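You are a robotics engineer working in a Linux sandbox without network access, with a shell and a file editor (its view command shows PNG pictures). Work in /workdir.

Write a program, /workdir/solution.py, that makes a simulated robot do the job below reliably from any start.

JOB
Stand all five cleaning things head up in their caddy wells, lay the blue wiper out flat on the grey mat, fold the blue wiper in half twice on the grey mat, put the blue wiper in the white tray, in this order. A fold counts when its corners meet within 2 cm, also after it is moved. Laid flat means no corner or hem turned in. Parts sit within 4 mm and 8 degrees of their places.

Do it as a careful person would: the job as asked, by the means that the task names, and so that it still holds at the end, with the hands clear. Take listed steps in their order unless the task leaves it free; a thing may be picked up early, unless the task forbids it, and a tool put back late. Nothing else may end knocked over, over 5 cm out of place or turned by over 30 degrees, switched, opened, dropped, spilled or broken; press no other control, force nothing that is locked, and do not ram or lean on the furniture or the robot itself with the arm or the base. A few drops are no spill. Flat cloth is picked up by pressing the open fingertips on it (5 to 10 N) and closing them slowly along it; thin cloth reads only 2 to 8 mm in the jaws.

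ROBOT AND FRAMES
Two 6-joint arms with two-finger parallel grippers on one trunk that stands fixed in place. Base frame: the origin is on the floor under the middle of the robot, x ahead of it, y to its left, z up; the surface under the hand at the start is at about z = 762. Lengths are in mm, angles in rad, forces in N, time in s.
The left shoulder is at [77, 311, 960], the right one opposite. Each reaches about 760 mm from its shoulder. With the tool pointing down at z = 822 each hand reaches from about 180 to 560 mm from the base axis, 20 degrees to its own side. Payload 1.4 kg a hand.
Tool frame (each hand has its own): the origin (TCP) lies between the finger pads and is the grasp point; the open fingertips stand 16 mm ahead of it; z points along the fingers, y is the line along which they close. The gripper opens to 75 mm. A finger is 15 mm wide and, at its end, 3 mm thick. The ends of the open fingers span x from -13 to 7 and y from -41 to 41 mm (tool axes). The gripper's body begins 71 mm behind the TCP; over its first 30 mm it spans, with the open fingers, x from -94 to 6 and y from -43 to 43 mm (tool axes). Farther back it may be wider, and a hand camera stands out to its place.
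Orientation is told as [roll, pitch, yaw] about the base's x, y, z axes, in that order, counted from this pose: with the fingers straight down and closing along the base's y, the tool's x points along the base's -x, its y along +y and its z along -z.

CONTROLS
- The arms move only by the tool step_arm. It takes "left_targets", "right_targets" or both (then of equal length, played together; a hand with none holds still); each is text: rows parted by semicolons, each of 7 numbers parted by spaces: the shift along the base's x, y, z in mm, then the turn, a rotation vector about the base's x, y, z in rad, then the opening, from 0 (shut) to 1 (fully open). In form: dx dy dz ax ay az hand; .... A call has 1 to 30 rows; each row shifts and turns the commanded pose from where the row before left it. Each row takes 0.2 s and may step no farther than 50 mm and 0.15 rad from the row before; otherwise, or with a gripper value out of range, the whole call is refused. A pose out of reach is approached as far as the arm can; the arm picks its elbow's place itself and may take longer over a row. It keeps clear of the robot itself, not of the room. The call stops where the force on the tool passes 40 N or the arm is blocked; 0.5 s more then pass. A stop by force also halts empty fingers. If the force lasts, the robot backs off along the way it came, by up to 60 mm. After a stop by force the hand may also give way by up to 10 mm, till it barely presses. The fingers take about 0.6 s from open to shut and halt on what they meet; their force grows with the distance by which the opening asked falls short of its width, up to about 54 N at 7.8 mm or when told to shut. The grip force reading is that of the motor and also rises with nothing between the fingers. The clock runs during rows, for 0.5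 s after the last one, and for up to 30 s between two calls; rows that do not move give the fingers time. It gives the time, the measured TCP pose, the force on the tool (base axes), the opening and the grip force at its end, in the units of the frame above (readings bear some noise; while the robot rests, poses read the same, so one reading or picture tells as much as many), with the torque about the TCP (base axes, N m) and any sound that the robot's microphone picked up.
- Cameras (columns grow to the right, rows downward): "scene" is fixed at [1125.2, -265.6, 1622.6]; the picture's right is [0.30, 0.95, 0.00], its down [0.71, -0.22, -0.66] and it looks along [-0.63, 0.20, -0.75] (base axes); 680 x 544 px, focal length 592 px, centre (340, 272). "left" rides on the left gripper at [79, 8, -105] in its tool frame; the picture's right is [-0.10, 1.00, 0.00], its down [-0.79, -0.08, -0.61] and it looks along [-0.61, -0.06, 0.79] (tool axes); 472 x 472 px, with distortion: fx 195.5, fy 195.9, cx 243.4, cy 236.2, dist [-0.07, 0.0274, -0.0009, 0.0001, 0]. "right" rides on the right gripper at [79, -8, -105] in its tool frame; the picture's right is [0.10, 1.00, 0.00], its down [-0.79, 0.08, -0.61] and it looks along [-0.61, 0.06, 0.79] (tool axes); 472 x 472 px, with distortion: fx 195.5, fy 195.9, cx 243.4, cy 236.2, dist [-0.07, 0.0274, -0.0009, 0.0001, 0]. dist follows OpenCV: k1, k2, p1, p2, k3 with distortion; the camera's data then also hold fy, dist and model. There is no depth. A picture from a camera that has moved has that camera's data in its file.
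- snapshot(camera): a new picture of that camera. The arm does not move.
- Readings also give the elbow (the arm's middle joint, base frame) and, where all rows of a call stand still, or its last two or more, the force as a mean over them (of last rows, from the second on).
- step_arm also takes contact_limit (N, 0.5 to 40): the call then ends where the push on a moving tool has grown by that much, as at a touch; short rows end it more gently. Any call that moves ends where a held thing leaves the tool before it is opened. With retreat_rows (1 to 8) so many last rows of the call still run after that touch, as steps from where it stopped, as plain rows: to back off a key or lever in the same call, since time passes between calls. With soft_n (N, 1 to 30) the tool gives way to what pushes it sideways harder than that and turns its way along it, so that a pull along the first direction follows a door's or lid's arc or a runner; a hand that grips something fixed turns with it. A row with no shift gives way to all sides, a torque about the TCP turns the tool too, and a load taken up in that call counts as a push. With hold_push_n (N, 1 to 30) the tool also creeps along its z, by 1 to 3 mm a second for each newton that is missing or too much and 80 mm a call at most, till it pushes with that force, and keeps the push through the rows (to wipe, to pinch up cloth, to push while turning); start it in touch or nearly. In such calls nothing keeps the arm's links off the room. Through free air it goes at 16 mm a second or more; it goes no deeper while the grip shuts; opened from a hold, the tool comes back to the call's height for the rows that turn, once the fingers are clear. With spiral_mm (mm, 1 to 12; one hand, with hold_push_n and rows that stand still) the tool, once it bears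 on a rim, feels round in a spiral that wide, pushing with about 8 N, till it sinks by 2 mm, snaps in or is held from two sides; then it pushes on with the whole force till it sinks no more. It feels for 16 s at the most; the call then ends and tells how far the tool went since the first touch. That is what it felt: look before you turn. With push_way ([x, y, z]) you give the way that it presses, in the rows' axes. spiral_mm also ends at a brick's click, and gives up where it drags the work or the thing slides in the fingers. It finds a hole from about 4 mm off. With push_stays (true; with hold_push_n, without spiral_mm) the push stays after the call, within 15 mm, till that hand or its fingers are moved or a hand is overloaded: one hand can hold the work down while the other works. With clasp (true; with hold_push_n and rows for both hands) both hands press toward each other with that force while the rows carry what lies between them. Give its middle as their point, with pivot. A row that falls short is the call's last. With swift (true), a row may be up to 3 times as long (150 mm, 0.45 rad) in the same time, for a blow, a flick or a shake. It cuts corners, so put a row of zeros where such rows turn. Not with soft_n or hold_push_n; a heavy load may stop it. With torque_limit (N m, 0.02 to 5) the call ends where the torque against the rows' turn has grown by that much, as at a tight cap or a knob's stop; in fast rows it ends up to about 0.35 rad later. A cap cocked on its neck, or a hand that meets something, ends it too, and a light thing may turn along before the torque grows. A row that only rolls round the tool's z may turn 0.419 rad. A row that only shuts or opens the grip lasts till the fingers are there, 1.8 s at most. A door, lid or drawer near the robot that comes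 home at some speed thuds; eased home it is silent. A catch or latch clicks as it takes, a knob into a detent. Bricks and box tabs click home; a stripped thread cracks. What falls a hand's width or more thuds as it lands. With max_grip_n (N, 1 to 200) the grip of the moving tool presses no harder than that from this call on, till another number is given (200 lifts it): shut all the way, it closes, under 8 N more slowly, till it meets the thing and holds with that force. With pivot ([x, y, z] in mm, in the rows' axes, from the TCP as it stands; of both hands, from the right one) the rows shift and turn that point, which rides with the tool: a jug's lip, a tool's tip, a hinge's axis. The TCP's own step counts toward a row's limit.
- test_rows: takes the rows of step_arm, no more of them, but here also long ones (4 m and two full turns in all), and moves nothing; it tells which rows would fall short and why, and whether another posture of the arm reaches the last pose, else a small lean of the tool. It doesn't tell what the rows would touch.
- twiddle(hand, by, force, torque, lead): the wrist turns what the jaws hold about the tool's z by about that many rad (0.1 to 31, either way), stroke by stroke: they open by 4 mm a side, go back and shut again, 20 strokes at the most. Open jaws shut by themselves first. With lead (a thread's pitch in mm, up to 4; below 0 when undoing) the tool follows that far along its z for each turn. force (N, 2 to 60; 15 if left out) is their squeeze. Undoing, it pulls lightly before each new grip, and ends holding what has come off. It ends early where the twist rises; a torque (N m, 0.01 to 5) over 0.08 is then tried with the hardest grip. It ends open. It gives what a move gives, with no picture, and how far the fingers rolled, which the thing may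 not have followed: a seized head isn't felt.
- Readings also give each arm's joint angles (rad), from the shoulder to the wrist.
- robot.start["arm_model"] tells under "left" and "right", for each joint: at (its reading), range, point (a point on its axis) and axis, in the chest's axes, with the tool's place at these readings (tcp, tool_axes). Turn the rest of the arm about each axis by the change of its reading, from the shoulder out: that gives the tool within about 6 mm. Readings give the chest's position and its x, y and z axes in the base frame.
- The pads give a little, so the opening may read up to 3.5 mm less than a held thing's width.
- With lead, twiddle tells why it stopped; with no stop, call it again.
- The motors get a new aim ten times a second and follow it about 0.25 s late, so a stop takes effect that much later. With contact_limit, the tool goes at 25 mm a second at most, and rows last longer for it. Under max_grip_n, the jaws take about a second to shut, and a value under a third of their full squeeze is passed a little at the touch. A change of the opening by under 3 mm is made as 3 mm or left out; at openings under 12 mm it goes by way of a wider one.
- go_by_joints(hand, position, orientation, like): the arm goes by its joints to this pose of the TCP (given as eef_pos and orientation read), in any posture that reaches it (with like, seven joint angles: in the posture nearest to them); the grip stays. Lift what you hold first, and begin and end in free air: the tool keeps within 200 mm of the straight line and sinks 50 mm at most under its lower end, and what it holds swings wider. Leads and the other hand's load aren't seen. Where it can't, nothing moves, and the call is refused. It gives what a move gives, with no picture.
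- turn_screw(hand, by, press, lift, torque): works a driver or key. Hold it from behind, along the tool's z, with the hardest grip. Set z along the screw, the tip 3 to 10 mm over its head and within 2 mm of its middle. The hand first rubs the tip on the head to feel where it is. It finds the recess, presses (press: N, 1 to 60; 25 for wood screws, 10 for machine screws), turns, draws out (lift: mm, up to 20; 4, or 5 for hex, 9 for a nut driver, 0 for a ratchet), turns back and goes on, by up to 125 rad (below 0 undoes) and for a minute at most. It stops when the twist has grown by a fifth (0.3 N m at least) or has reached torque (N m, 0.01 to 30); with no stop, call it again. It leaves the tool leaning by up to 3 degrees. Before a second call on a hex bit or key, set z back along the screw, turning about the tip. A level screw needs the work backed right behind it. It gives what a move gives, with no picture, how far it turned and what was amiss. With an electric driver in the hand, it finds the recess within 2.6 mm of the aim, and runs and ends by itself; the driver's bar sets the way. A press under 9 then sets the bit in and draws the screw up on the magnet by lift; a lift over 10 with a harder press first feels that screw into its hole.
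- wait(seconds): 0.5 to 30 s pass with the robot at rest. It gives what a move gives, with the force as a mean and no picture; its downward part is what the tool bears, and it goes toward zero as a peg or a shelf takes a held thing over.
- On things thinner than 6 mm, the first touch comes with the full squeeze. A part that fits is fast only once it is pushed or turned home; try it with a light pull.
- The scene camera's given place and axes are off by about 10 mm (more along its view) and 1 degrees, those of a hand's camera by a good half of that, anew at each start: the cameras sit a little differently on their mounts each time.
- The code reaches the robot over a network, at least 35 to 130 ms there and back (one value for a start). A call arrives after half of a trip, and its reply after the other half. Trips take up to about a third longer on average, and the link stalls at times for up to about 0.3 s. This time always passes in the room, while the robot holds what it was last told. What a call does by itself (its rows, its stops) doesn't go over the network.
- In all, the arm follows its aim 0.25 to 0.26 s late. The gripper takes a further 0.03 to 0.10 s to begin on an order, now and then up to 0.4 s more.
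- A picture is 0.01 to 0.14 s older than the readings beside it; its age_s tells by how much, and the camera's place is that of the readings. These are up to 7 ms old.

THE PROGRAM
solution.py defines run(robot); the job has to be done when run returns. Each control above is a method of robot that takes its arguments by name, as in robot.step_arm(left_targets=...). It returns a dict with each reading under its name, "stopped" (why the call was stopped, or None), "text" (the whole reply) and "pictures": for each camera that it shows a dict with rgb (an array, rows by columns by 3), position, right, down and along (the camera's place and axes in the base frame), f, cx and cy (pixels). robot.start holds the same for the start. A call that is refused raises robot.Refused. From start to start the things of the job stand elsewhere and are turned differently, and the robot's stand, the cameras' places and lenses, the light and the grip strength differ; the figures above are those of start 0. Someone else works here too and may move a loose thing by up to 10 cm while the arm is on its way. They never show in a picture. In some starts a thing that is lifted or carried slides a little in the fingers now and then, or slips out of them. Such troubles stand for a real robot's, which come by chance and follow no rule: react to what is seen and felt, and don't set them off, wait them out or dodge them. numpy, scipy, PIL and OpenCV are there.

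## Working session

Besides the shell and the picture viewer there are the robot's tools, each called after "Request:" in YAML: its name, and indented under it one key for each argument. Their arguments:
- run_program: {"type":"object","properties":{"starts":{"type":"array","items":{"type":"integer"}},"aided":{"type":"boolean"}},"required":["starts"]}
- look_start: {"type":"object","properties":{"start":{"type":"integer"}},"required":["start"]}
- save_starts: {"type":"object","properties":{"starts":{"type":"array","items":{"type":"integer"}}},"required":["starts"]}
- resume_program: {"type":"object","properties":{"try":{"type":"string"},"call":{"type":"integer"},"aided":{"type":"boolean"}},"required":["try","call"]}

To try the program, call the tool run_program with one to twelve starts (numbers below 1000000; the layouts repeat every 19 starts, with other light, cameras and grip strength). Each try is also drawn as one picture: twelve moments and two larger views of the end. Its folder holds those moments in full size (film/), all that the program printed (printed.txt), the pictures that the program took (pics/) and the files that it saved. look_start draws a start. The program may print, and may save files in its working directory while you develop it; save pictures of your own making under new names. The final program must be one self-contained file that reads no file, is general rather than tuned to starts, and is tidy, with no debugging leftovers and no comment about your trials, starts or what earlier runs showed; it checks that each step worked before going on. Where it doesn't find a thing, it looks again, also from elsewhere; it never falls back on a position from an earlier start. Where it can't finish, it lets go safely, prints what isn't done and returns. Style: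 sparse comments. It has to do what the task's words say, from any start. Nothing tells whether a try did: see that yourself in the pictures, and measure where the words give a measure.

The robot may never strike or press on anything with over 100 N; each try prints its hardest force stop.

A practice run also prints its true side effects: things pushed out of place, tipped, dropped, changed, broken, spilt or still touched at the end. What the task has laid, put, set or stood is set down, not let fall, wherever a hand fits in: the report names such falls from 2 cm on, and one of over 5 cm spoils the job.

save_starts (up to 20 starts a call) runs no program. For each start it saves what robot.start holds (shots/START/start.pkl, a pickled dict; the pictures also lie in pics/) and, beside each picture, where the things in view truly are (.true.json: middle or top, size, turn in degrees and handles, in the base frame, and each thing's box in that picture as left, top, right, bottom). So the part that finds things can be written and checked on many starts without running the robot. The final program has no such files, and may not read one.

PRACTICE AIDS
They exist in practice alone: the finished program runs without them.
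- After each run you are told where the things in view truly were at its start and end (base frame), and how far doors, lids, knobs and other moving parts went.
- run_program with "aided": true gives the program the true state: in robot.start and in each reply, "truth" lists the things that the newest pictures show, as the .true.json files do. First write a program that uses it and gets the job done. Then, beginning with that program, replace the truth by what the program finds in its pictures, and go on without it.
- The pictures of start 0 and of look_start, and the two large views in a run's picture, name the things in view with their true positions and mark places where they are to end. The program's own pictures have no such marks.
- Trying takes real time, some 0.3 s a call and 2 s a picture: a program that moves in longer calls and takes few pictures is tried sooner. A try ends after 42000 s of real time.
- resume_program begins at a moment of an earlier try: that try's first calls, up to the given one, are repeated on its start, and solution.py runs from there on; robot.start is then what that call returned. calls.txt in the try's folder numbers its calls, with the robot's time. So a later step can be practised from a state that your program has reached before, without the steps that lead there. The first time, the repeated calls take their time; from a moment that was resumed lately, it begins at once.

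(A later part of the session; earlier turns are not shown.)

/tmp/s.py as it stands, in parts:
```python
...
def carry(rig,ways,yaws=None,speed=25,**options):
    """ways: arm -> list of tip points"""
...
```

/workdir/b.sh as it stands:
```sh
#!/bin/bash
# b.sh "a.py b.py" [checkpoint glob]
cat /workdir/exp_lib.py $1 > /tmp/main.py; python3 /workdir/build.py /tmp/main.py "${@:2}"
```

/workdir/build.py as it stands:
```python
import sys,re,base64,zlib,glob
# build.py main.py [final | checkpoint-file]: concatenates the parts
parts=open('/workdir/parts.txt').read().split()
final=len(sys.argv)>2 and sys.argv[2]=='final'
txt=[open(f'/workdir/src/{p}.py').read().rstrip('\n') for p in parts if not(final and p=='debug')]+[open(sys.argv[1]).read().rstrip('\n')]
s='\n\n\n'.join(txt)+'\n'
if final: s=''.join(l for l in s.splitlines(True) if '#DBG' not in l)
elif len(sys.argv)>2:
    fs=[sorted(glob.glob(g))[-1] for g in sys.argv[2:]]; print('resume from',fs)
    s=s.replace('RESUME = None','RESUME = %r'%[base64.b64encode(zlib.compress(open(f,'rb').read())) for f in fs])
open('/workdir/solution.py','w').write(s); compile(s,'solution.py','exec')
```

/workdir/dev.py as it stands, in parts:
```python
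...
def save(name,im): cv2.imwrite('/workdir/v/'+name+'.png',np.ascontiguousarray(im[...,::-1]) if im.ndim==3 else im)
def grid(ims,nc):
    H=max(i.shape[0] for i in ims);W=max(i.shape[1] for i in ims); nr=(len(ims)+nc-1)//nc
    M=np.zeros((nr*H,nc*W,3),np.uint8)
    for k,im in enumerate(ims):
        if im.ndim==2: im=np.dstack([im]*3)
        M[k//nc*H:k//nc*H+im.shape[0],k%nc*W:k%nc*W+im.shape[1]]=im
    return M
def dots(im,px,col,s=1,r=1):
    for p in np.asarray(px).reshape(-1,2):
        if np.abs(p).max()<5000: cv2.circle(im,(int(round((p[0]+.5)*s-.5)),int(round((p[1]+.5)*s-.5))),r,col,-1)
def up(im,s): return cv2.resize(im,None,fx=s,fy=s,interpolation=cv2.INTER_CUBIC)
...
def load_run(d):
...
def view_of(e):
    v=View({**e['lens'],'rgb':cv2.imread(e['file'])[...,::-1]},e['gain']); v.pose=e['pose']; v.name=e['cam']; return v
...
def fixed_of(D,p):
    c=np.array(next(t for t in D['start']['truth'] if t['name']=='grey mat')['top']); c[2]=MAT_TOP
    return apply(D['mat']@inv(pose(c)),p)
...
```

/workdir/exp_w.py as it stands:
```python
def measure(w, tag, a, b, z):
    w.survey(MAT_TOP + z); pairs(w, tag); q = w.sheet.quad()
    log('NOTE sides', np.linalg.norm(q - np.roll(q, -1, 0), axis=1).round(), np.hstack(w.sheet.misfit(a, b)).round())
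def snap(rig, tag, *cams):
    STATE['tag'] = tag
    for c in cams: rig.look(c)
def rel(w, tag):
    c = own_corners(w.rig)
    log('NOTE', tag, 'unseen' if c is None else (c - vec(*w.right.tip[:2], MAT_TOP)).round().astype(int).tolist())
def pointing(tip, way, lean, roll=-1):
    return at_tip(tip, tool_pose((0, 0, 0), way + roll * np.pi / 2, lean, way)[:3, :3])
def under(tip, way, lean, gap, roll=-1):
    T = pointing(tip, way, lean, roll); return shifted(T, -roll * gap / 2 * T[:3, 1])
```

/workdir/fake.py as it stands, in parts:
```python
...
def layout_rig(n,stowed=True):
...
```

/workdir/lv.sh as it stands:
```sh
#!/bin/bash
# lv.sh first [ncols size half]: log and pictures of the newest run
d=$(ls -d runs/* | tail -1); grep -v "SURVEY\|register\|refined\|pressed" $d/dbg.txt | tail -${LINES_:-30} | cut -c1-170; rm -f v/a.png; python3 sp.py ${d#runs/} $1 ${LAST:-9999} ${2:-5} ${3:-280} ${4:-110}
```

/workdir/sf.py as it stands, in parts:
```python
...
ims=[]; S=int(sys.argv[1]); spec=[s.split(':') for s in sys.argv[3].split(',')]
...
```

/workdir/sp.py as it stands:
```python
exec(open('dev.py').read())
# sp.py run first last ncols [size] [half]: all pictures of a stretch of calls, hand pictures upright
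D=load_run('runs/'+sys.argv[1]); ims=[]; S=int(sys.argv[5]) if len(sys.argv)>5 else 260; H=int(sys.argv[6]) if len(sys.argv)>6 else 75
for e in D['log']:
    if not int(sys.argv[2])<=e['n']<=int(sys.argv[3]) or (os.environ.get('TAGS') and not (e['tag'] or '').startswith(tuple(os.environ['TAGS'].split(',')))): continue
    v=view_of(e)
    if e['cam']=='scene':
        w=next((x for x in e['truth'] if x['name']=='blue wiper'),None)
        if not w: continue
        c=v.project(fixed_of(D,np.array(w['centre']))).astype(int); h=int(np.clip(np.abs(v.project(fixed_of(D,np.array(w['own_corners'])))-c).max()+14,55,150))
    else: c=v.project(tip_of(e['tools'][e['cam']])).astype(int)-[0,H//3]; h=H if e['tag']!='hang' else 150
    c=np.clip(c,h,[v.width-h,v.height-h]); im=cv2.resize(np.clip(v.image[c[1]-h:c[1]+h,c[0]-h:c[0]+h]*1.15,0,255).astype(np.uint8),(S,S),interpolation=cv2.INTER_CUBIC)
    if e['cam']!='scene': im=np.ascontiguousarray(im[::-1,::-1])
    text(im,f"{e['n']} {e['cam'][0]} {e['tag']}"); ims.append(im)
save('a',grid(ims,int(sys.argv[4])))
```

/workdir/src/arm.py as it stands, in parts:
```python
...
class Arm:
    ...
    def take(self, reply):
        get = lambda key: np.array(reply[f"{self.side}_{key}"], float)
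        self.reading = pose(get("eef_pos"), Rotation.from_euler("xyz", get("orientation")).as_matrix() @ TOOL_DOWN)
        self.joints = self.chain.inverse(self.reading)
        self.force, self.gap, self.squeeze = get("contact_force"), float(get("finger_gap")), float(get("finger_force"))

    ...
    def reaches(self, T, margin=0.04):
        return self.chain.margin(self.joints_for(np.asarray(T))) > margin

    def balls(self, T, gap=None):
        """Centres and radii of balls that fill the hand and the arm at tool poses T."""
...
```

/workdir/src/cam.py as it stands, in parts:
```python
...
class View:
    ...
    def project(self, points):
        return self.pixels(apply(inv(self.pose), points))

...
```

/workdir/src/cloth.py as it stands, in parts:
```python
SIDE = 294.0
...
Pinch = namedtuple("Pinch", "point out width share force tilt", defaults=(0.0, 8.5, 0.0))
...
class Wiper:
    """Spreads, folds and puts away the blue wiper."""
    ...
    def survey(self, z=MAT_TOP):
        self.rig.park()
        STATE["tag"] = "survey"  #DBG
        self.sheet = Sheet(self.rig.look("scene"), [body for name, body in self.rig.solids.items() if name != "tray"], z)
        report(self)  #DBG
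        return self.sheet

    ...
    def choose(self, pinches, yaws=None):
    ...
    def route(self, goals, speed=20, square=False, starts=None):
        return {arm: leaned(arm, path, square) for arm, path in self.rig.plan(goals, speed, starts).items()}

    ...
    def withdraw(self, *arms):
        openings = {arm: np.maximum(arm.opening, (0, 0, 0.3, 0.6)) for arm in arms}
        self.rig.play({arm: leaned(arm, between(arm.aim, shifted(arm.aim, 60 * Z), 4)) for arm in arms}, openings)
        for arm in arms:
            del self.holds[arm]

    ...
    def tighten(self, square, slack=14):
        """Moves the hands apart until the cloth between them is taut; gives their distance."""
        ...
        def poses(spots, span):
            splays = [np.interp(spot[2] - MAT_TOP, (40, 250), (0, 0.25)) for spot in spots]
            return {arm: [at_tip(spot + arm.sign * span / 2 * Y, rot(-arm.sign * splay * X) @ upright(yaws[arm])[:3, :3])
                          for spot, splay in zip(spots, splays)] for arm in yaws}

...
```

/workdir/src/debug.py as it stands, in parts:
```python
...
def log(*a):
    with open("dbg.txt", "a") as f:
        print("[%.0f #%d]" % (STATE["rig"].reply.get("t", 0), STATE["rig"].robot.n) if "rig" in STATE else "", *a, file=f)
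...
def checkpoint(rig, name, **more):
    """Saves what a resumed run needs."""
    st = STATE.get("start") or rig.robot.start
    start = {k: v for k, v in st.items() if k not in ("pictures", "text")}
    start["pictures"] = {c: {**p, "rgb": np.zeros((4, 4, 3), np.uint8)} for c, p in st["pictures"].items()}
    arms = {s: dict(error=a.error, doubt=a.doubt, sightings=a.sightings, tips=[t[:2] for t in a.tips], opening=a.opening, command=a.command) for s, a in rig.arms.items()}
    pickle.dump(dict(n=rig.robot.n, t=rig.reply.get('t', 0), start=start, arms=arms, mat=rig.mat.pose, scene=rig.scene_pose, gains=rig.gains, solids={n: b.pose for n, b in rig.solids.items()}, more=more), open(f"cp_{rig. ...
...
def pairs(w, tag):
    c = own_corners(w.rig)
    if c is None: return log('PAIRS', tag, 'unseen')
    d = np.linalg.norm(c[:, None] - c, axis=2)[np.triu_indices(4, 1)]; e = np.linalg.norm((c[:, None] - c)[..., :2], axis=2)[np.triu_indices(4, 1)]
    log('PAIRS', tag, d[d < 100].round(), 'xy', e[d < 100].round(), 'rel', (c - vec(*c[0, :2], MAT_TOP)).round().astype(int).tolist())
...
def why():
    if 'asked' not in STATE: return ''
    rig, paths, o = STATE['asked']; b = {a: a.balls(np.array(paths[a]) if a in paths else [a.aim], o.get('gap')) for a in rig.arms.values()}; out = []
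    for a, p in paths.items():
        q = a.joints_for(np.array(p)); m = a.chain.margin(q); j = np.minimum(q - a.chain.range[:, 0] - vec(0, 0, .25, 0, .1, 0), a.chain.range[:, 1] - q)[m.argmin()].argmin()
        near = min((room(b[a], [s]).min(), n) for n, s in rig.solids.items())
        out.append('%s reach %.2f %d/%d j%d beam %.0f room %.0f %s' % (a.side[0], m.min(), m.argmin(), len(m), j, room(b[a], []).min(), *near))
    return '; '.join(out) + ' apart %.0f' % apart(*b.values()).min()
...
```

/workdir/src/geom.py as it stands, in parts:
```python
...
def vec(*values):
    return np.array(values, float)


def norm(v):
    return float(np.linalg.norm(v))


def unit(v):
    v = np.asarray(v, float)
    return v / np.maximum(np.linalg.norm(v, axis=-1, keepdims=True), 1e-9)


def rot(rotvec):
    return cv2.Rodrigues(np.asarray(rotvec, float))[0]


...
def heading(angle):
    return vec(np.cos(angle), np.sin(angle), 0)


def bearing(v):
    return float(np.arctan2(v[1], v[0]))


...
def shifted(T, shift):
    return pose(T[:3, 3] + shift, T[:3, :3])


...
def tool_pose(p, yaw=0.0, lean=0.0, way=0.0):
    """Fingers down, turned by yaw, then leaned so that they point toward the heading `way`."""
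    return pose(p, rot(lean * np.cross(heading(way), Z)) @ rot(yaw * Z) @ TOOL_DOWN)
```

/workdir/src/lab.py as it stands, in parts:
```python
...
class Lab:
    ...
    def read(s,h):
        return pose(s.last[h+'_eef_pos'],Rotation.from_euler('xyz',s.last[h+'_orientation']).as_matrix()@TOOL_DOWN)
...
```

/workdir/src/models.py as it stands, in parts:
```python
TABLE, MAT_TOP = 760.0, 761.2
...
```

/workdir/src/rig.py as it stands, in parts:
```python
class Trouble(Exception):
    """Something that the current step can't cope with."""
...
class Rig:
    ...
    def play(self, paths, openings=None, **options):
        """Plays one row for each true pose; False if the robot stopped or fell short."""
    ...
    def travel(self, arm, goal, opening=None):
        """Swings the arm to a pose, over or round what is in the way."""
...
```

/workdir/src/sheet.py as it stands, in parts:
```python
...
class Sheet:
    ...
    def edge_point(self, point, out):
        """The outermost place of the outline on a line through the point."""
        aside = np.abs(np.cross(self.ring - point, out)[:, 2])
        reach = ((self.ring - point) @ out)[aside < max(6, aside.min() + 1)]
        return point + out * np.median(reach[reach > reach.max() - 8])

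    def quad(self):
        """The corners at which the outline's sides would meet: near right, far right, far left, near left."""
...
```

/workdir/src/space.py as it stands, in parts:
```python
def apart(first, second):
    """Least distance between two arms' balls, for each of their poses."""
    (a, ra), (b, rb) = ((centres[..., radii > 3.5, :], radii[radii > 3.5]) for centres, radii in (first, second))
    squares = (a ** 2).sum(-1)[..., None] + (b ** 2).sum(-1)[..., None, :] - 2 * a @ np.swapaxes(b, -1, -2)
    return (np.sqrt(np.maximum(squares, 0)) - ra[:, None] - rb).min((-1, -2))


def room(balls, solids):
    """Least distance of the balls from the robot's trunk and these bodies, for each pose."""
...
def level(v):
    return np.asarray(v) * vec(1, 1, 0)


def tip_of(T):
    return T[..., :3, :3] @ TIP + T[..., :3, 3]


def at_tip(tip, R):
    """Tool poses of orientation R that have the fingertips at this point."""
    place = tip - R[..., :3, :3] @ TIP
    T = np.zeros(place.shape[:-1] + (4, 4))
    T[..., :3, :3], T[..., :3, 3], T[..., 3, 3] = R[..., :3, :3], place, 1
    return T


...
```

View /workdir/v/a.png

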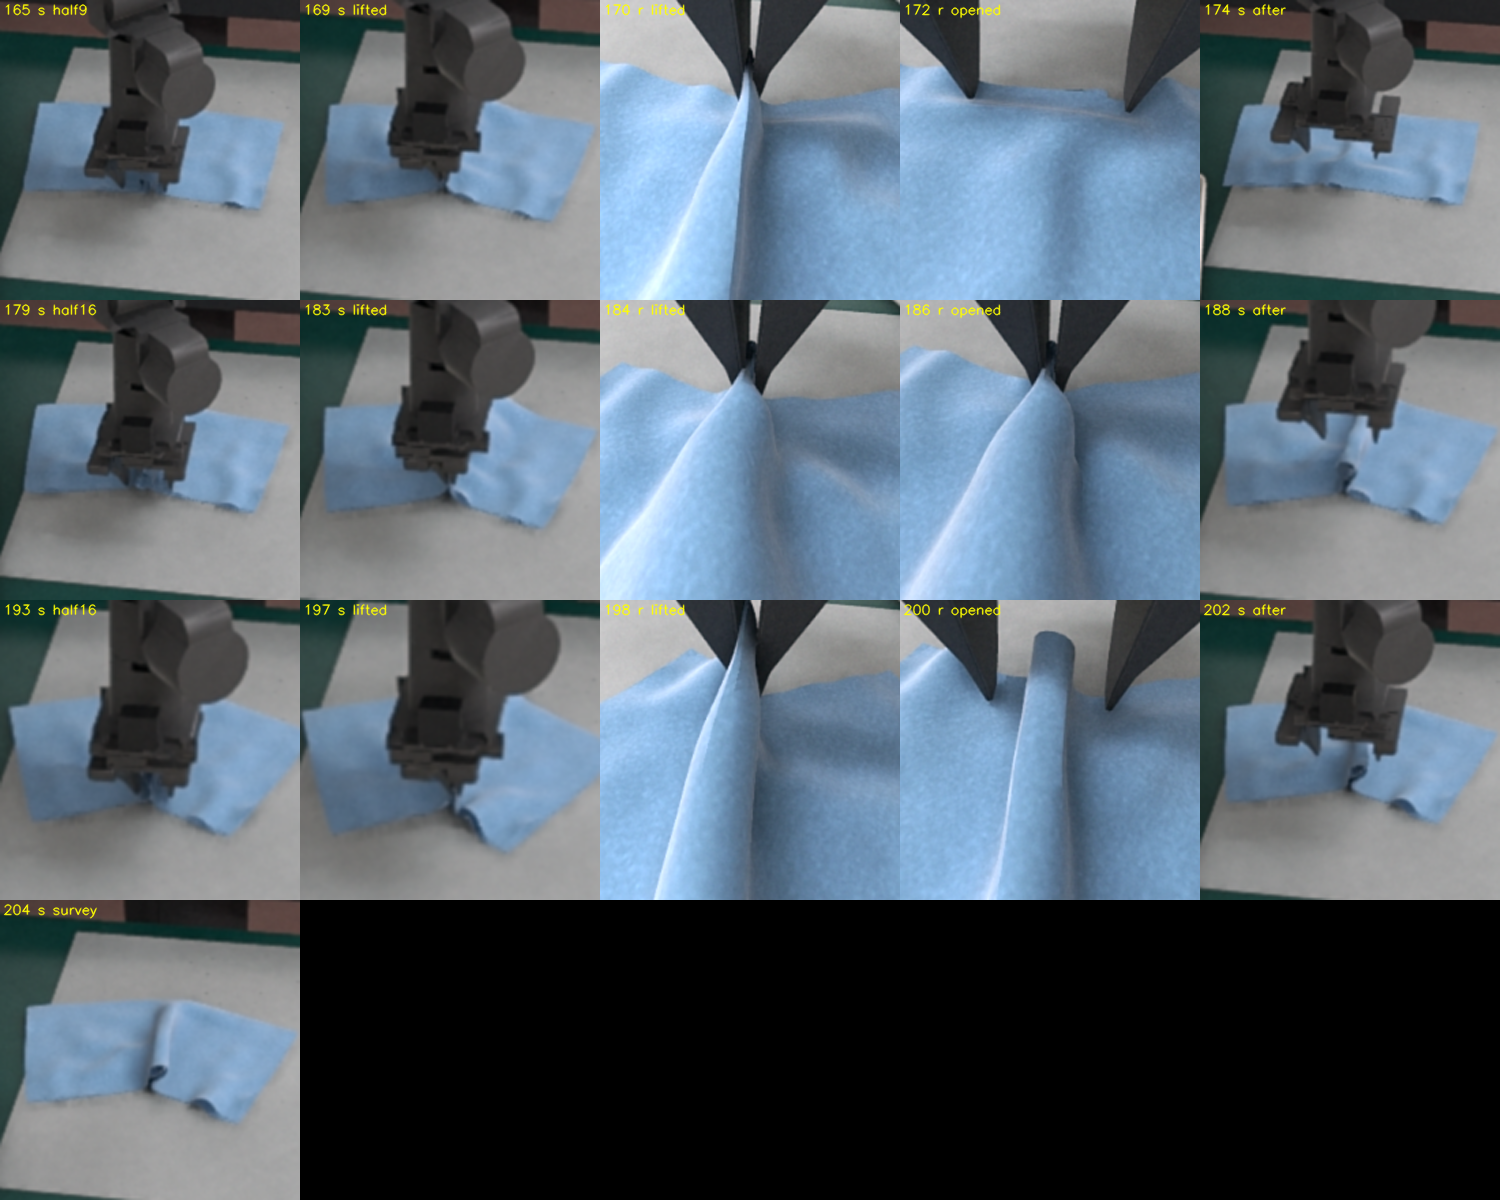

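```bash
cd /workdir
cat > exp_t.py <<'E'
def tilted(tip, tilt, way=X, lean=0):
    return at_tip(tip, rot(tilt * way) @ tool_pose((0, 0, 0), bearing(way), lean, bearing(way))[:3, :3])
def midline(sheet):
    q = sheet.quad(); near, far = (q[0] + q[3]) / 2, (q[1] + q[2]) / 2; way = unit(far - near)
    return sheet.edge_point(near, -way), sheet.edge_point(far, way), way
def fold_again(w):
    rig, L, R = w.rig, w.left, w.right
    def hem(sheet):
        near, far, way = midline(sheet); return {R: Pinch(far - 11 * way, np.cross(Z, way), 75, 0, 10)}
    w.take(hem, {R: 0.0}); near, far, way = midline(w.sheet); snap(rig, 'lifted', 'scene')
    w.carry({R: tilted(w.holds[R][0].point + 24 * Z, 1.0, way)}, 12)
    pinch = Pinch(near + 9 * way, np.cross(Z, way), 75, 0, 10); poses = w.choose({L: pinch}, {L: 0.0})
    if not poses: raise Trouble('no stance')
    rig.travel(L, poses[L][0], 1.0); snap(rig, 'hover', 'left', 'scene'); w.pinch({L: pinch}, poses)
    span = norm(L.tip - R.tip); middle = level(L.tip + R.tip) / 2 + MAT_TOP * Z
    def both(spot, tilt, way=X):
        return {L: tilted(spot - span / 2 * way, tilt - 1.0, way, 0.1), R: tilted(spot + span / 2 * way, tilt, way)}
    join = lambda poses: {arm: [p[arm] for p in poses] for arm in (L, R)}
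    w.carry(join([both(middle + 50 * Z, 0.5, way), both(middle + 130 * Z, 0.5)]), 15); snap(rig, 'hang', 'scene')
    span = w.tighten(False, 7) + 2; snap(rig, 'hang', 'scene'); rel(w, 'hang')
    end = vec(max(300, w.mat[0] - 175) + span / 2, -50, MAT_TOP); drop, drag = 110, 80
    steps = ((drop + drag - 10, drop + 12, 0.6), (drop + drag - 80, drop - 21, 0.6), (drag - 25, 40, 0.8), (drag - 55, 22, 1.0), (0, 12, 1.0))
    path = [both(end + vec(0, back, z), tilt) for back, z, tilt in steps]
    w.carry(join(path[:1]), 18); w.carry(join(path[1:3]), 15); snap(rig, 'touch', 'scene'); w.carry(join(path[3:]), 15); snap(rig, 'down', 'scene', 'right', 'left'); rel(w, 'down')
    rig.play(w.route({L: [L.aim, shifted(L.aim, vec(-5, -30, 30))], R: [R.aim, shifted(R.aim, vec(10, -45, 8))]}, 8), {L: 0.25, R: 0.25})
    w.withdraw(L, R)
def main(rig):
    w = Wiper(rig); w.survey(MAT_TOP + 2); pairs(w, 'half')
    try: fold_again(w)
    except Trouble as t: log('TROUBLE', t, why()); return
    measure(w, 'quarter', SIDE / 2, SIDE / 2, 4); checkpoint(rig, 'quarter')
E
./b.sh "exp_w.py exp_t.py" runs/057_start7/cp_0159_half.pkl
```

```text
resume from ['runs/057_start7/cp_0159_half.pkl']
```

Request:
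resume_program:
  try: "057_start7"
  call: 159
  aided: true

```text
start 7: the program ran to its end; ended at 328 s after 38 calls; force stops 0; side effects: none; picture: runs/066_start7/film.png
truly, at the start (base frame, mm): cleaning caddy middle [527.0, 471.0, 778.0], turned -147.0 degrees; alcohol dispenser middle [405.0, 338.0, 806.0], turned -57.0 degrees; swab tube middle [371.0, 465.0, 803.0], turned -90.0 degrees; flux pen middle [244.0, 432.0, 777.0], turned 0.0 degrees; board brush middle [288.0, 425.0, 776.0], turned -3.0 degrees; cleaning gel bottle middle [229.0, 342.0, 804.0], turned -93.0 degrees; blue wiper middle [313.0, -239.0, 779.0], its own corners [[264.0, -199.0, 761.0], [279.0, -318.0, 770.0], [318.0, -296.0, 789.0], [380.0, -165.0, 761.0]], 27% lying open; grey mat top [405.0, 100.0, 762.0], turned -90.0 degrees; wiper tray top [618.0, -209.0, 764.0], turned -77.0 degrees; white tray middle [618.0, -209.0, 772.0], turned -77.0 degrees
truly, at the end (base frame, mm): cleaning caddy middle [527.0, 471.0, 778.0], turned -147.0 degrees; alcohol dispenser middle [405.0, 338.0, 806.0], turned -57.0 degrees; swab tube middle [371.0, 465.0, 803.0], turned -90.0 degrees; flux pen middle [244.0, 432.0, 777.0], turned 0.0 degrees; board brush middle [288.0, 425.0, 776.0], turned -3.0 degrees; cleaning gel bottle middle [229.0, 342.0, 804.0], turned -93.0 degrees; blue wiper middle [386.0, -6.0, 766.0], its own corners [[447.0, 64.0, 767.0], [445.0, 62.0, 768.0], [460.0, 61.0, 763.0], [450.0, 80.0, 763.0]], 28% lying open; grey mat top [405.0, 100.0, 762.0], turned -90.0 degrees; wiper tray top [618.0, -209.0, 764.0], turned -77.0 degrees
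```

```bash
cd /workdir && ./lv.sh 161 5 280
```

```text
[261 #160] PAIRS half [4. 7.] xy [4. 6.] rel [[0, 0, 3], [1, -4, 3], [9, -288, 3], [3, -290, 0]]
[280 #169] lifted right GAP 3.2
[304 #181] lifted left GAP 2.9
[310 #184] span 135 [ 2.6 -0.2  0.4] [-5.9 -2.1 -1.2]
[310 #185] NOTE hang [[7, 19, 18], [6, 23, 22], [23, 5, 17], [19, -4, 3]]
[317 #192] NOTE down [[4, 122, 6], [1, 120, 6], [17, 118, 2], [7, 137, 2]]
[328 #197] PAIRS quarter [ 3. 14. 17. 16. 19. 21.] xy [ 3. 13. 16. 15. 19. 21.] rel [[0, 0, 6], [-2, -2, 7], [13, -3, 2], [3, 16, 2]]
[328 #197] NOTE sides [142. 165. 157. 145.] [18.  2.  1.  9. 10. 13.]
```

View /workdir/v/a.png

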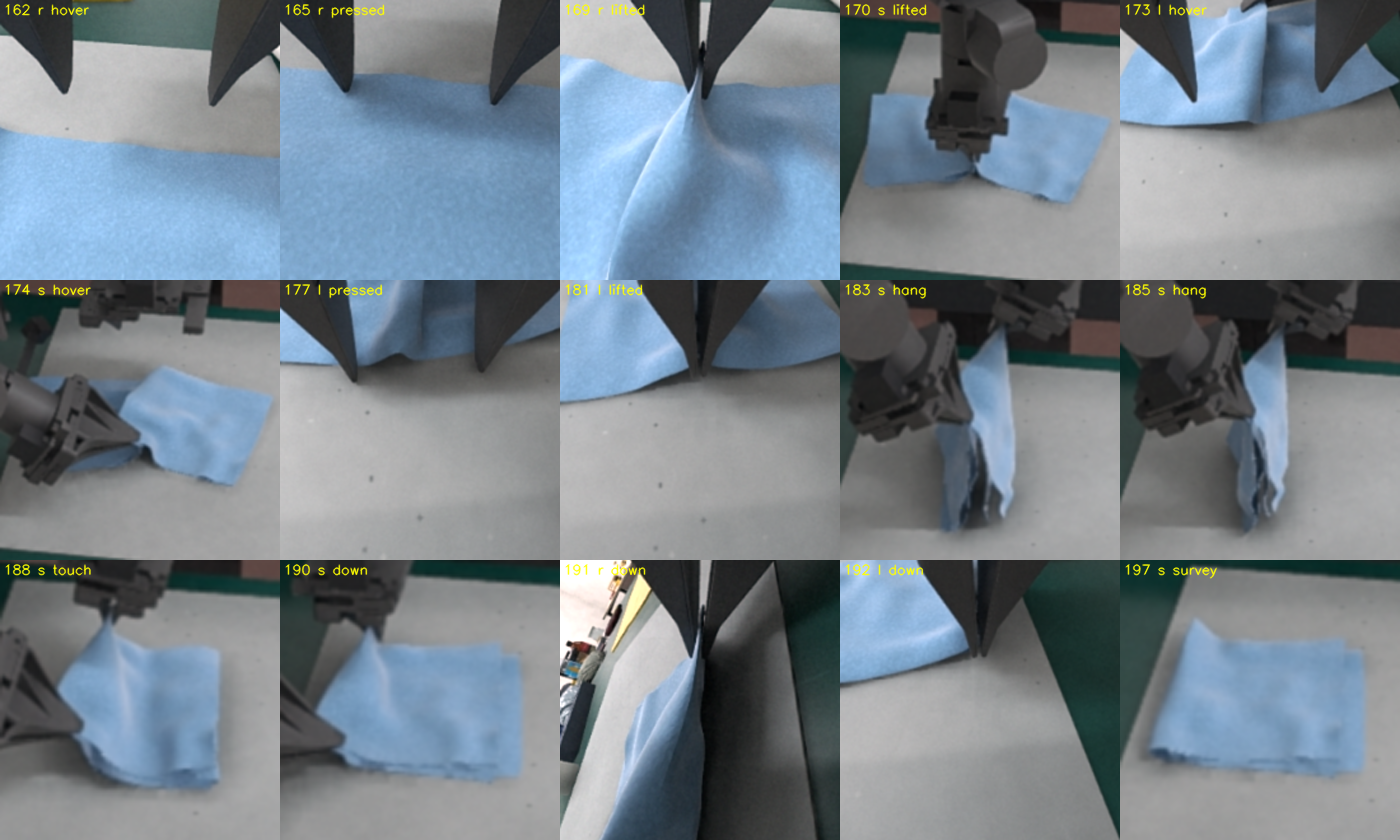

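```bash
cd /workdir && cat dev.py | head -60; cat > oc.py <<'E'
exec(open('dev.py').read())
# oc.py run first: true corners relative to the right fingertips at each scene picture
D=load_run('runs/'+sys.argv[1])
for e in D['log']:
    w=next((x for x in e['truth'] or [] if x['name']=='blue wiper'),None)
    if w and e['n']>=int(sys.argv[2]):
        c=fixed_of(D,np.array(w['own_corners']))-tip_of(e['tools']['right']); print(e['n'],e['cam'][0],e['tag'],c.round().astype(int).tolist(),np.linalg.norm(c,axis=1).round())
E
python3 oc.py 066_start7 162
```

```text
import pickle,sys,glob,os,json
for f in open('/workdir/parts.txt').read().split(): exec(open(f'/workdir/src/{f}.py').read())
np.set_printoptions(precision=2,suppress=True,linewidth=170)
def save(name,im): cv2.imwrite('/workdir/v/'+name+'.png',np.ascontiguousarray(im[...,::-1]) if im.ndim==3 else im)
def grid(ims,nc):
    H=max(i.shape[0] for i in ims);W=max(i.shape[1] for i in ims); nr=(len(ims)+nc-1)//nc
    M=np.zeros((nr*H,nc*W,3),np.uint8)
    for k,im in enumerate(ims):
        if im.ndim==2: im=np.dstack([im]*3)
        M[k//nc*H:k//nc*H+im.shape[0],k%nc*W:k%nc*W+im.shape[1]]=im
    return M
def dots(im,px,col,s=1,r=1):
    for p in np.asarray(px).reshape(-1,2):
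        if np.abs(p).max()<5000: cv2.circle(im,(int(round((p[0]+.5)*s-.5)),int(round((p[1]+.5)*s-.5))),r,col,-1)
def up(im,s): return cv2.resize(im,None,fx=s,fy=s,interpolation=cv2.INTER_CUBIC)
def truth_pose(t):
    n=t['name']; c=np.array(t['centre']); L=t['size'][2]; yaw=np.radians(t['yaw'])
    R=rot(yaw*Z)
    if t['tilt']>45: R=R@rot(np.pi/2*X)
    return pose(c-R[:,2]*L/2,R)
def tdict(tr): return {t['name'].replace('cleaning gel','gel'):t for t in tr}
def outline_im(v,bodies,s=3,reach=2,box=None,others=()):
    im=up(np.clip(v.image,0,255).astype(np.uint8),s); allp=[]
    for b in bodies:
        p=b.shape.outline(apply(inv(b.pose),v.eye))[0]; w=apply(b.pose,p); w=w[~hidden(w,v.eye,[x for x in (*bodies,*others) if x.shape.length>3])]
        px=v.project(w); px=px[v.shows(px)]; allp.append(px); dots(im,px,(255,0,0),s)
        m=match_outline(v,b,reach,[x for x in (*bodies,*others) if x.shape.length>3])
        if m is not None: dots(im,m[1],(0,255,0),s)
    if box=='auto':
        a=np.concatenate(allp)
        if len(a): lo=np.maximum(a.min(0)-12,0).astype(int); hi=(a.max(0)+12).astype(int); im=im[lo[1]*s:hi[1]*s,lo[0]*s:hi[0]*s]
    return im
def load_run(d):
    D=pickle.load(open(d+'/log.pkl','rb'))
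    files={}
    for f in sorted(glob.glob(d+'/pics/*.png')):
        b=os.path.basename(f)
        if not b.startswith('000'): files.setdefault(b[4:-4],[]).append(f)
    cnt={}
    for e in D['log']:
        cnt[e['cam']]=cnt.get(e['cam'],0)+1
    idx={c:len(files[c])-cnt[c] for c in cnt}
    for e in D['log']:
        e['file']=files[e['cam']][idx[e['cam']]]; idx[e['cam']]+=1
    return D
def view_of(e):
    v=View({**e['lens'],'rgb':cv2.imread(e['file'])[...,::-1]},e['gain']); v.pose=e['pose']; v.name=e['cam']; return v
def lines(im,px,col,s=1,closed=False,w=1):
    cv2.polylines(im,[np.round(((np.asarray(px)+.5)*s-.5)*16).astype(np.int32)],closed,col,w,cv2.LINE_AA,4)
def text(im,t,p=(3,14),col=(255,255,0),sc=0.45):
    cv2.putText(im,str(t),(int(p[0]),int(p[1])),cv2.FONT_HERSHEY_SIMPLEX,sc,col,1,cv2.LINE_AA)
def fixed_of(D,p):
    c=np.array(next(t for t in D['start']['truth'] if t['name']=='grey mat')['top']); c[2]=MAT_TOP
    return apply(D['mat']@inv(pose(c)),p)
def top_view(v,centre,half=240,cell=1.0,z=763):
    a=np.arange(half,-half,-cell); P=np.zeros((len(a),len(a),3)); P[...,0]=centre[0]+a[:,None]; P[...,1]=centre[1]+a[None,:]; P[...,2]=z
    return np.clip(v.sample(v.project(P)),0,255).astype(np.uint8), (lambda p:(np.array(centre[:2])+half-np.asarray(p)[...,:2])[...,::-1]/cell)
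def cloth_sheet(d,tags=None,top=True,cell=1.3,cams=('scene',)):
    D=load_run(d); ims=[]
    for e in D['log']:
162 r hover [[4, 145, -64], [5, 141, -64], [13, -143, -64], [8, -145, -67]] [159. 155. 157. 160.]
165 r pressed [[10, 147, 1], [11, 143, 1], [19, -141, 1], [13, -143, -2]] [147. 144. 142. 143.]
169 r lifted [[39, 106, -17], [39, 103, -17], [42, -108, -18], [36, -115, -19]] [114. 112. 117. 122.]
170 s lifted [[39, 106, -17], [39, 103, -17], [42, -108, -18], [35, -115, -19]] [114. 112. 117. 122.]
173 l hover [[36, 107, -22], [36, 103, -22], [48, -96, -23], [42, -109, -24]] [115. 111. 110. 119.]
174 s hover [[36, 107, -22], [36, 103, -22], [48, -96, -23], [42, -109, -24]] [115. 111. 110. 119.]
177 l pressed [[36, 107, -22], [36, 103, -22], [48, -96, -23], [42, -109, -24]] [115. 111. 110. 119.]
181 l lifted [[11, 115, -22], [11, 112, -22], [38, -98, -23], [34, -109, -24]] [117. 114. 108. 117.]
183 s hang [[7, 19, -115], [6, 31, -109], [24, -12, -116], [17, -25, -122]] [117. 114. 119. 126.]
185 s hang [[7, 19, -115], [6, 23, -111], [23, 5, -116], [19, -4, -130]] [117. 114. 118. 131.]
188 s touch [[5, 105, -23], [4, 103, -22], [15, 102, -36], [10, 96, -39]] [108. 106. 110. 105.]
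190 s down [[4, 122, -9], [1, 120, -9], [17, 118, -13], [7, 137, -13]] [122. 120. 120. 138.]
191 r down [[4, 122, -9], [1, 120, -9], [17, 118, -13], [7, 137, -13]] [122. 120. 120. 138.]
192 l down [[4, 122, -9], [1, 120, -9], [17, 118, -13], [7, 137, -13]] [122. 120. 120. 138.]
197 s survey [[169, 512, -226], [167, 510, -225], [182, 509, -230], [172, 528, -230]] [585. 582. 588. 602.]
```

```bash
cd /workdir && cat sf.py; python3 - <<'E'
exec(open('dev.py').read())
D=load_run('runs/066_start7'); ims=[]
for e in D['log']:
    if e['n'] in (170,174,183,185,190,197):
        v=view_of(e); w=next(x for x in e['truth'] if x['name']=='blue wiper'); c=fixed_of(D,np.array(w['own_corners']))
        p=v.project((c.mean(0)+tip_of(e['tools']['right']))/2 if e['n']!=197 else c.mean(0)-vec(60,70,0)).astype(int); h=48
        im=up(np.clip(v.image*1.2,0,255).astype(np.uint8),5)
        for k,q in enumerate(v.project(c)): dots(im,q,[(255,0,0),(0,255,0),(255,255,0),(255,0,255)][k],5,2)
        ims.append(im[(p[1]-h)*5:(p[1]+h)*5,(p[0]-h)*5:(p[0]+h)*5])
save('a',grid(ims,3))
E
```

```text
exec(open('dev.py').read())
# sf.py size 'run_start,...' 'tag:cam:k,...' : chosen pictures after the last ridge lay; negative k counts from the end
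ims=[]; S=int(sys.argv[1]); spec=[s.split(':') for s in sys.argv[3].split(',')]
for run in sys.argv[2].split(','):
    D=load_run('runs/'+run.replace('_','_start')); cps=sorted(glob.glob('runs/'+run.replace('_','_start')+'/cp_*'+os.environ.get('CP','half')+'.pkl'))
    n0=int(os.path.basename(cps[-1])[3:7]) if cps else 0
    for tag,cam,k in spec:
        es=[e for e in D['log'] if e['cam'][0]==cam and e['tag']==tag and e['n']>=n0]
        if not -len(es)<=int(k)<len(es): ims.append(np.zeros((S,S,3),np.uint8)); continue
        e=es[int(k)]; v=view_of(e); w=tdict(e['truth'] or []).get('blue wiper')
        P=v.project(fixed_of(D,np.array(w['own_corners']))) if w else np.array([[300,200]])
        if cam=='s': c=(v.project(fixed_of(D,np.array(w['centre']))) if w else P[0]).astype(int); h=int(np.clip(np.abs(P-c).max()+14,48,150))
        else: c=v.project(tip_of(e['tools'][e['cam']])).astype(int)+[0,15]; h=int(os.environ.get('H',100))
        c=np.clip(c,h,[v.width-h,v.height-h]); im=cv2.resize(np.clip(v.image[c[1]-h:c[1]+h,c[0]-h:c[0]+h]*1.2,0,255).astype(np.uint8),(S,S),interpolation=cv2.INTER_CUBIC)
        Q=(P-c+h)*S/2/h
        if cam!='s': im=np.ascontiguousarray(im[::-1,::-1]); Q=S-Q
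        for j,q in enumerate(Q): dots(im,q,(255,0,0),r=1); text(im,j,np.clip(q+3,-99,999),(255,60,60),0.35)
        text(im,f"{run[4:]} #{e['n']} {tag}",sc=0.4); ims.append(im)
save('a',grid(ims,len(spec)))
```

View /workdir/v/a.png

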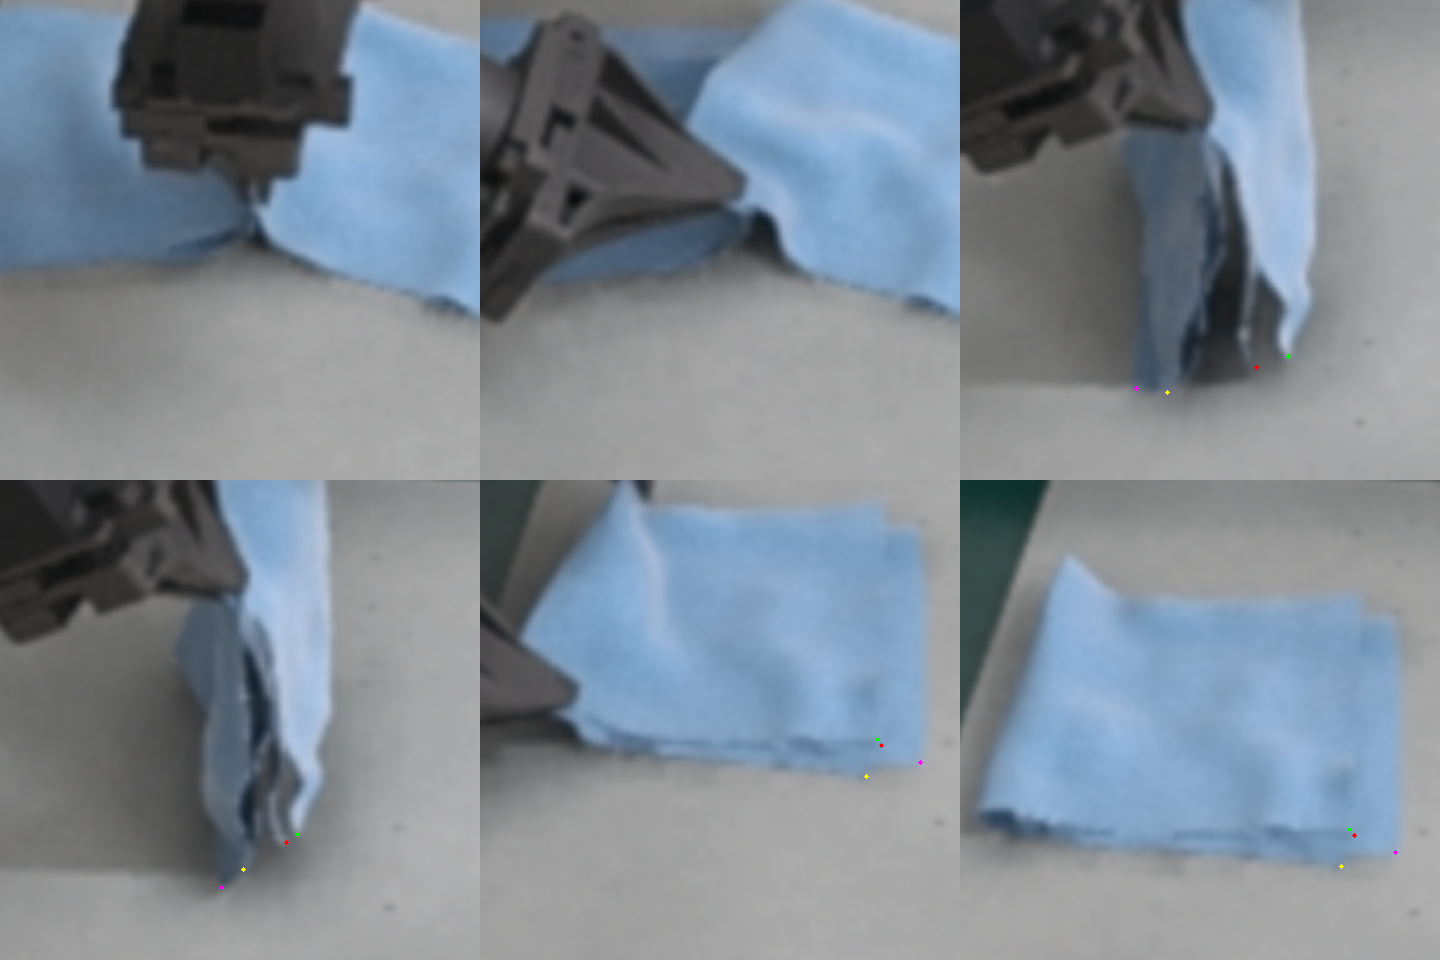

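```bash
cd /workdir && cat fake.py; cat > /tmp/t4.py <<'E'
exec(open('/workdir/fake.py').read())
rig=layout_rig(7,True); L,R=rig.left,rig.right
def P(tip,way,lean,tilt=0,dyaw=0): return at_tip(tip, rot(tilt*heading(way))@tool_pose((0,0,0),way+dyaw,lean,way+dyaw)[:3,:3])
for way in (0,-0.2,-0.4,-0.6):
  for y in (-90,0,50):
    out=[]
    for x in (375,400,425,450):
        c=vec(x,y,MAT_TOP); a,b=c-63*heading(way),c+63*heading(way); best=None
        for dy in (0,):
          ls=[l for l in np.arange(0,1.01,.05) if L.reaches(P(a,way,l,0,dy),0.08) and room(L.balls([P(a,way,l,0,dy)],75),[]).min()>6]
          rs=[l for l in np.arange(-.6,.61,.05) if R.reaches(P(b,way,l,0,dy),0.08)]
          if ls and rs:
            d=apart(L.balls([P(a,way,max(ls),0,dy)],75),R.balls([P(b,way,min(rs),0,dy)],75))[0]; best='L%.2f R%.2f d%3.0f'%(max(ls),min(rs),d)
        out.append(best)
    print(way,y,out)
for dy in (0,0.15,0.3,-0.15,-0.3):
    c=vec(400,0,MAT_TOP); way=-0.3; a,b=c-63*heading(way),c+63*heading(way)
    print(dy,[int(apart(L.balls([P(a,way,l,0,dy)],75),R.balls([P(b,way,0,0,dy)],75))[0]) for l in np.arange(.3,1.11,.1)])
E
python3 /tmp/t4.py
```

```text
exec(open('dev.py').read())
class Fake:
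    """kinematic stand-in"""
    class Refused(Exception): pass
    def __init__(s,start):
        s.start=start; s.n=0; s.truth=None; s.t=0; s.state={k:v for k,v in start.items() if k.startswith(('left','right'))}
        s.T={a:pose(start[a+'_eef_pos'],Rotation.from_euler('xyz',start[a+'_orientation']).as_matrix()@TOOL_DOWN) for a in SIDES}; s.gap={a:75 for a in SIDES}; s.taut=None
    def reply(s):
        s.n+=1; r=dict(s.state,stopped=None,t=s.t)
        T=dict(s.T)
        if max(s.gap.values())<3 and s.taut:
            d=T['left'][:3,3]-T['right'][:3,3]; e=max(0,norm(d)-s.taut)*unit(d)/2; T={'left':shifted(T['left'],-e),'right':shifted(T['right'],e)}
        for a in SIDES:
            r[a+'_eef_pos']=T[a][:3,3]; r[a+'_orientation']=Rotation.from_matrix(T[a][:3,:3]@TOOL_DOWN).as_euler('xyz'); r[a+'_finger_gap']=s.gap[a]
        return r
    def step_arm(s,**k):
        for a in SIDES:
            if a+'_targets' in k:
                rows=[np.array(r.split(),float) for r in k[a+'_targets'].split(';')]
                for r in rows:
                    assert norm(r[:3])<=50 and norm(r[3:6])<=0.15 and 0<=r[6]<=1
                    s.T[a]=nudged(s.T[a],r[:6]); s.gap[a]=max(2,75*r[6])
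        s.t+=0.2*len(rows)+0.5; return s.reply()
    def wait(s,seconds): return s.reply()
    def snapshot(s,camera):
        p=s.start['pictures'][camera]; return dict(pictures={camera:{**p,'rgb':np.zeros((8,8,3),np.uint8)}})
def log(*a): print(*a)
def record(*a): pass
def checkpoint(*a,**k): pass
def judge(*a): pass
def report(*a): pass
def fake_rig(cp):
    D=pickle.load(open(cp,'rb')); f=Fake(D['start']); rig=Rig(f); rig.mat,rig.scene_pose,rig.gains=Body(MAT,D['mat']),D['scene'],D['gains']
    rig.solids={n:Body({**SHAPES,'caddy':CADDY,'tray':TRAY}[n],T) for n,T in D['solids'].items()}
    for s,a in rig.arms.items(): a.__dict__.update(D['arms'][s]); f.T[s]=a.command
    rig.note(f.reply()); return rig,D
def logged_sheet(run,n):
    return Sheet(view_of(next(e for e in load_run(run)['log'] if e['n']==n)))
Sheet.refine=lambda *a:None
Rig.learn=lambda *a:None
def poly(pts):
    S=Sheet.__new__(Sheet); S.z=MAT_TOP
    m=np.zeros(S.GRID.shape[:2],np.uint8); cv2.fillPoly(m,[np.int32((np.array(pts)[:,:2]-S.GRID[0,0,:2])[:,::-1]/S.CELL)],1); S.blue=np.float32(m); S.trace(); return S
def rect(c,a,b): return poly([c+vec(i*a/2,j*b/2,0) for i,j in ((1,1),(1,-1),(-1,-1),(-1,1))])
def layout_rig(n,stowed=True):
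    start=pickle.load(open(f'shots/{n}/start.pkl','rb')); T={}
    for f in glob.glob(f'shots/{n}/pics/*.true.json'): T.update(tdict(json.load(open(f))['things']))
    f=Fake(start); rig=Rig(f); rig.note(f.reply()); rig.T=T
    rig.mat=Body(MAT,pose(vec(*T['grey mat']['top'][:2],MAT_TOP))); t=T['wiper tray']
    rig.solids['tray']=Body(TRAY,pose(vec(*t['top'][:2],TABLE),rot(np.radians(t['yaw'])*Z)))
    C=rig.solids['caddy']=Body(CADDY,truth_pose(T['cleaning caddy']))
    for k,sh in SHAPES.items(): rig.solids[k]=Body(sh,C.pose@pose((WELLS[k][0],0,4)) if stowed else truth_pose(T[k]))
    return rig
0 -90 ['L0.15 R-0.20 d-18', 'L0.35 R-0.15 d-27', 'L0.65 R-0.05 d -7', 'L1.00 R0.05 d 22']
0 0 ['L0.15 R-0.05 d-25', 'L0.35 R0.05 d-33', 'L0.65 R0.15 d-17', 'L1.00 R0.25 d 17']
0 50 ['L0.15 R0.10 d-46', 'L0.35 R0.20 d-39', 'L0.65 R0.30 d-15', 'L1.00 R0.40 d 10']
-0.2 -90 ['L0.20 R-0.30 d-10', 'L0.40 R-0.20 d  3', 'L1.00 R-0.10 d 61', 'L1.00 R0.00 d 47']
-0.2 0 ['L0.20 R-0.15 d-23', 'L0.40 R0.00 d-28', 'L1.00 R0.10 d 33', 'L1.00 R0.20 d 22']
-0.2 50 ['L0.20 R0.05 d-34', 'L0.40 R0.15 d-30', 'L1.00 R0.25 d 17', 'L1.00 R0.40 d 10']
-0.4 -90 ['L0.25 R-0.40 d  3', 'L0.55 R-0.30 d 35', 'L1.00 R-0.15 d 70', 'L1.00 R-0.05 d 54']
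-0.4 0 ['L0.25 R-0.25 d-15', 'L0.55 R-0.15 d 11', 'L1.00 R0.00 d 47', 'L1.00 R0.15 d 27']
-0.4 50 ['L0.25 R-0.10 d-23', 'L0.55 R0.05 d-19', 'L1.00 R0.20 d 22', 'L1.00 R0.35 d 11']
-0.6 -90 ['L0.45 R-0.55 d 57', 'L1.00 R-0.40 d105', 'L1.00 R-0.30 d 91', 'L1.00 R-0.15 d 70']
-0.6 0 ['L0.45 R-0.45 d 40', 'L1.00 R-0.30 d 91', 'L1.00 R-0.15 d 70', 'L1.00 R0.05 d 40']
-0.6 50 ['L0.45 R-0.35 d 26', 'L1.00 R-0.15 d 70', 'L1.00 R0.10 d 33', 'L1.00 R0.30 d 13']
0 [-26, -27, -17, -5, 7, 20, 33, 47, 58]
0.15 [-23, -25, -17, -5, 7, 20, 29, 38, 48]
0.3 [-22, -27, -21, -9, 2, 10, 19, 29, 39]
-0.15 [-23, -25, -17, -5, 7, 20, 29, 38, 48]
-0.3 [-22, -27, -21, -9, 2, 10, 19, 29, 39]
```

```bash
cd /workdir
cat > exp_t.py <<'E'
def tilted(tip, tilt, way=X, lean=0):
    return at_tip(tip, rot(tilt * way) @ tool_pose((0, 0, 0), bearing(way), lean, bearing(way))[:3, :3])
def fold_again(w):
    rig, L, R = w.rig, w.left, w.right
    q = w.sheet.quad(); ends = {L: (q[0] + q[3]) / 2, R: (q[1] + q[2]) / 2}; way = unit(ends[R] - ends[L]); along = np.cross(Z, way)
    def at_end(sheet, arm):
        out = -arm.sign * way
        edge = min((sheet.edge_point(ends[arm] + aside * along, out) - ends[arm]) @ out for aside in (-37, 37))
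        return {arm: Pinch(ends[arm] + (edge - 10) * out, along, 75, 0, 10)}
    w.take(lambda sheet: at_end(sheet, L), {L: 0.0}); snap(rig, 'lifted', 'scene')
    w.carry({L: tilted(w.holds[L][0].point + 24 * Z, -1.0, way, 0.1)}, 12); snap(rig, 'tilted', 'scene')
    w.take(lambda sheet: at_end(sheet, R), {R: 0.0})
    span = norm(L.tip - R.tip); middle = level(L.tip + R.tip) / 2 + MAT_TOP * Z
    def both(spot, tilt, way=X):
        return {L: tilted(spot - span / 2 * way, tilt - 1.0, way, 0.1), R: tilted(spot + span / 2 * way, tilt, way)}
    join = lambda poses: {arm: [p[arm] for p in poses] for arm in (L, R)}
    w.carry(join([both(middle + 50 * Z, 0.1, way), both(middle + 130 * Z, 0.5)]), 15)
    span = w.tighten(False, 7) + 2; snap(rig, 'hang', 'scene')
    end = vec(max(300, w.mat[0] - 175) + span / 2, -50, MAT_TOP); drop, drag = 113, 80
    steps = ((drop + drag - 10, drop + 12, 0.6), (drop + drag - 80, drop - 21, 0.6), (drag - 25, 40, 0.8), (drag - 55, 22, 1.0), (0, 12, 1.0))
    path = [both(end + vec(0, back, z), tilt) for back, z, tilt in steps]
    w.carry(join(path[:1]), 18); w.carry(join(path[1:3]), 15); snap(rig, 'touch', 'scene'); w.carry(join(path[3:]), 15); snap(rig, 'down', 'scene')
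    rig.play(w.route({L: [L.aim, shifted(L.aim, vec(-5, -30, 30))], R: [R.aim, shifted(R.aim, vec(10, -45, 8))]}, 8), {L: 0.25, R: 0.25})
    w.withdraw(L, R)
def main(rig):
    w = Wiper(rig); w.survey(MAT_TOP + 2); pairs(w, 'half')
    try: fold_again(w)
    except Trouble as t: log('TROUBLE', t, why()); return
    measure(w, 'quarter', SIDE / 2, SIDE / 2, 4); checkpoint(rig, 'quarter')
E
./b.sh "exp_w.py exp_t.py" runs/057_start7/cp_0159_half.pkl
```

```text
resume from ['runs/057_start7/cp_0159_half.pkl']
```

Request:
resume_program:
  try: "057_start7"
  call: 159
  aided: true

```text
start 7: the program ran to its end; ended at 292 s after 15 calls; force stops 0; side effects: esd wiper is still touched; picture: runs/067_start7/film.png
truly, at the start (base frame, mm): cleaning caddy middle [527.0, 471.0, 778.0], turned -147.0 degrees; alcohol dispenser middle [405.0, 338.0, 806.0], turned -57.0 degrees; swab tube middle [371.0, 465.0, 803.0], turned -90.0 degrees; flux pen middle [244.0, 432.0, 777.0], turned 0.0 degrees; board brush middle [288.0, 425.0, 776.0], turned -3.0 degrees; cleaning gel bottle middle [229.0, 342.0, 804.0], turned -93.0 degrees; blue wiper middle [313.0, -239.0, 779.0], its own corners [[264.0, -199.0, 761.0], [279.0, -318.0, 770.0], [318.0, -296.0, 789.0], [380.0, -165.0, 761.0]], 27% lying open; grey mat top [405.0, 100.0, 762.0], turned -90.0 degrees; wiper tray top [618.0, -209.0, 764.0], turned -77.0 degrees; white tray middle [618.0, -209.0, 772.0], turned -77.0 degrees
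truly, at the end (base frame, mm): cleaning caddy middle [527.0, 471.0, 778.0], turned -147.0 degrees; alcohol dispenser middle [405.0, 338.0, 806.0], turned -57.0 degrees; swab tube middle [371.0, 465.0, 803.0], turned -90.0 degrees; flux pen middle [244.0, 432.0, 777.0], turned 0.0 degrees; board brush middle [288.0, 425.0, 776.0], turned -3.0 degrees; cleaning gel bottle middle [229.0, 342.0, 804.0], turned -93.0 degrees; blue wiper middle [385.0, 33.0, 770.0], its own corners [[437.0, 165.0, 765.0], [439.0, 161.0, 765.0], [446.0, -96.0, 764.0], [441.0, -97.0, 763.0]], 41% lying open; grey mat top [405.0, 100.0, 762.0], turned -90.0 degrees; wiper tray top [618.0, -209.0, 764.0], turned -77.0 degrees; white tray middle [618.0, -209.0, 772.0], turned -77.0 degrees
```

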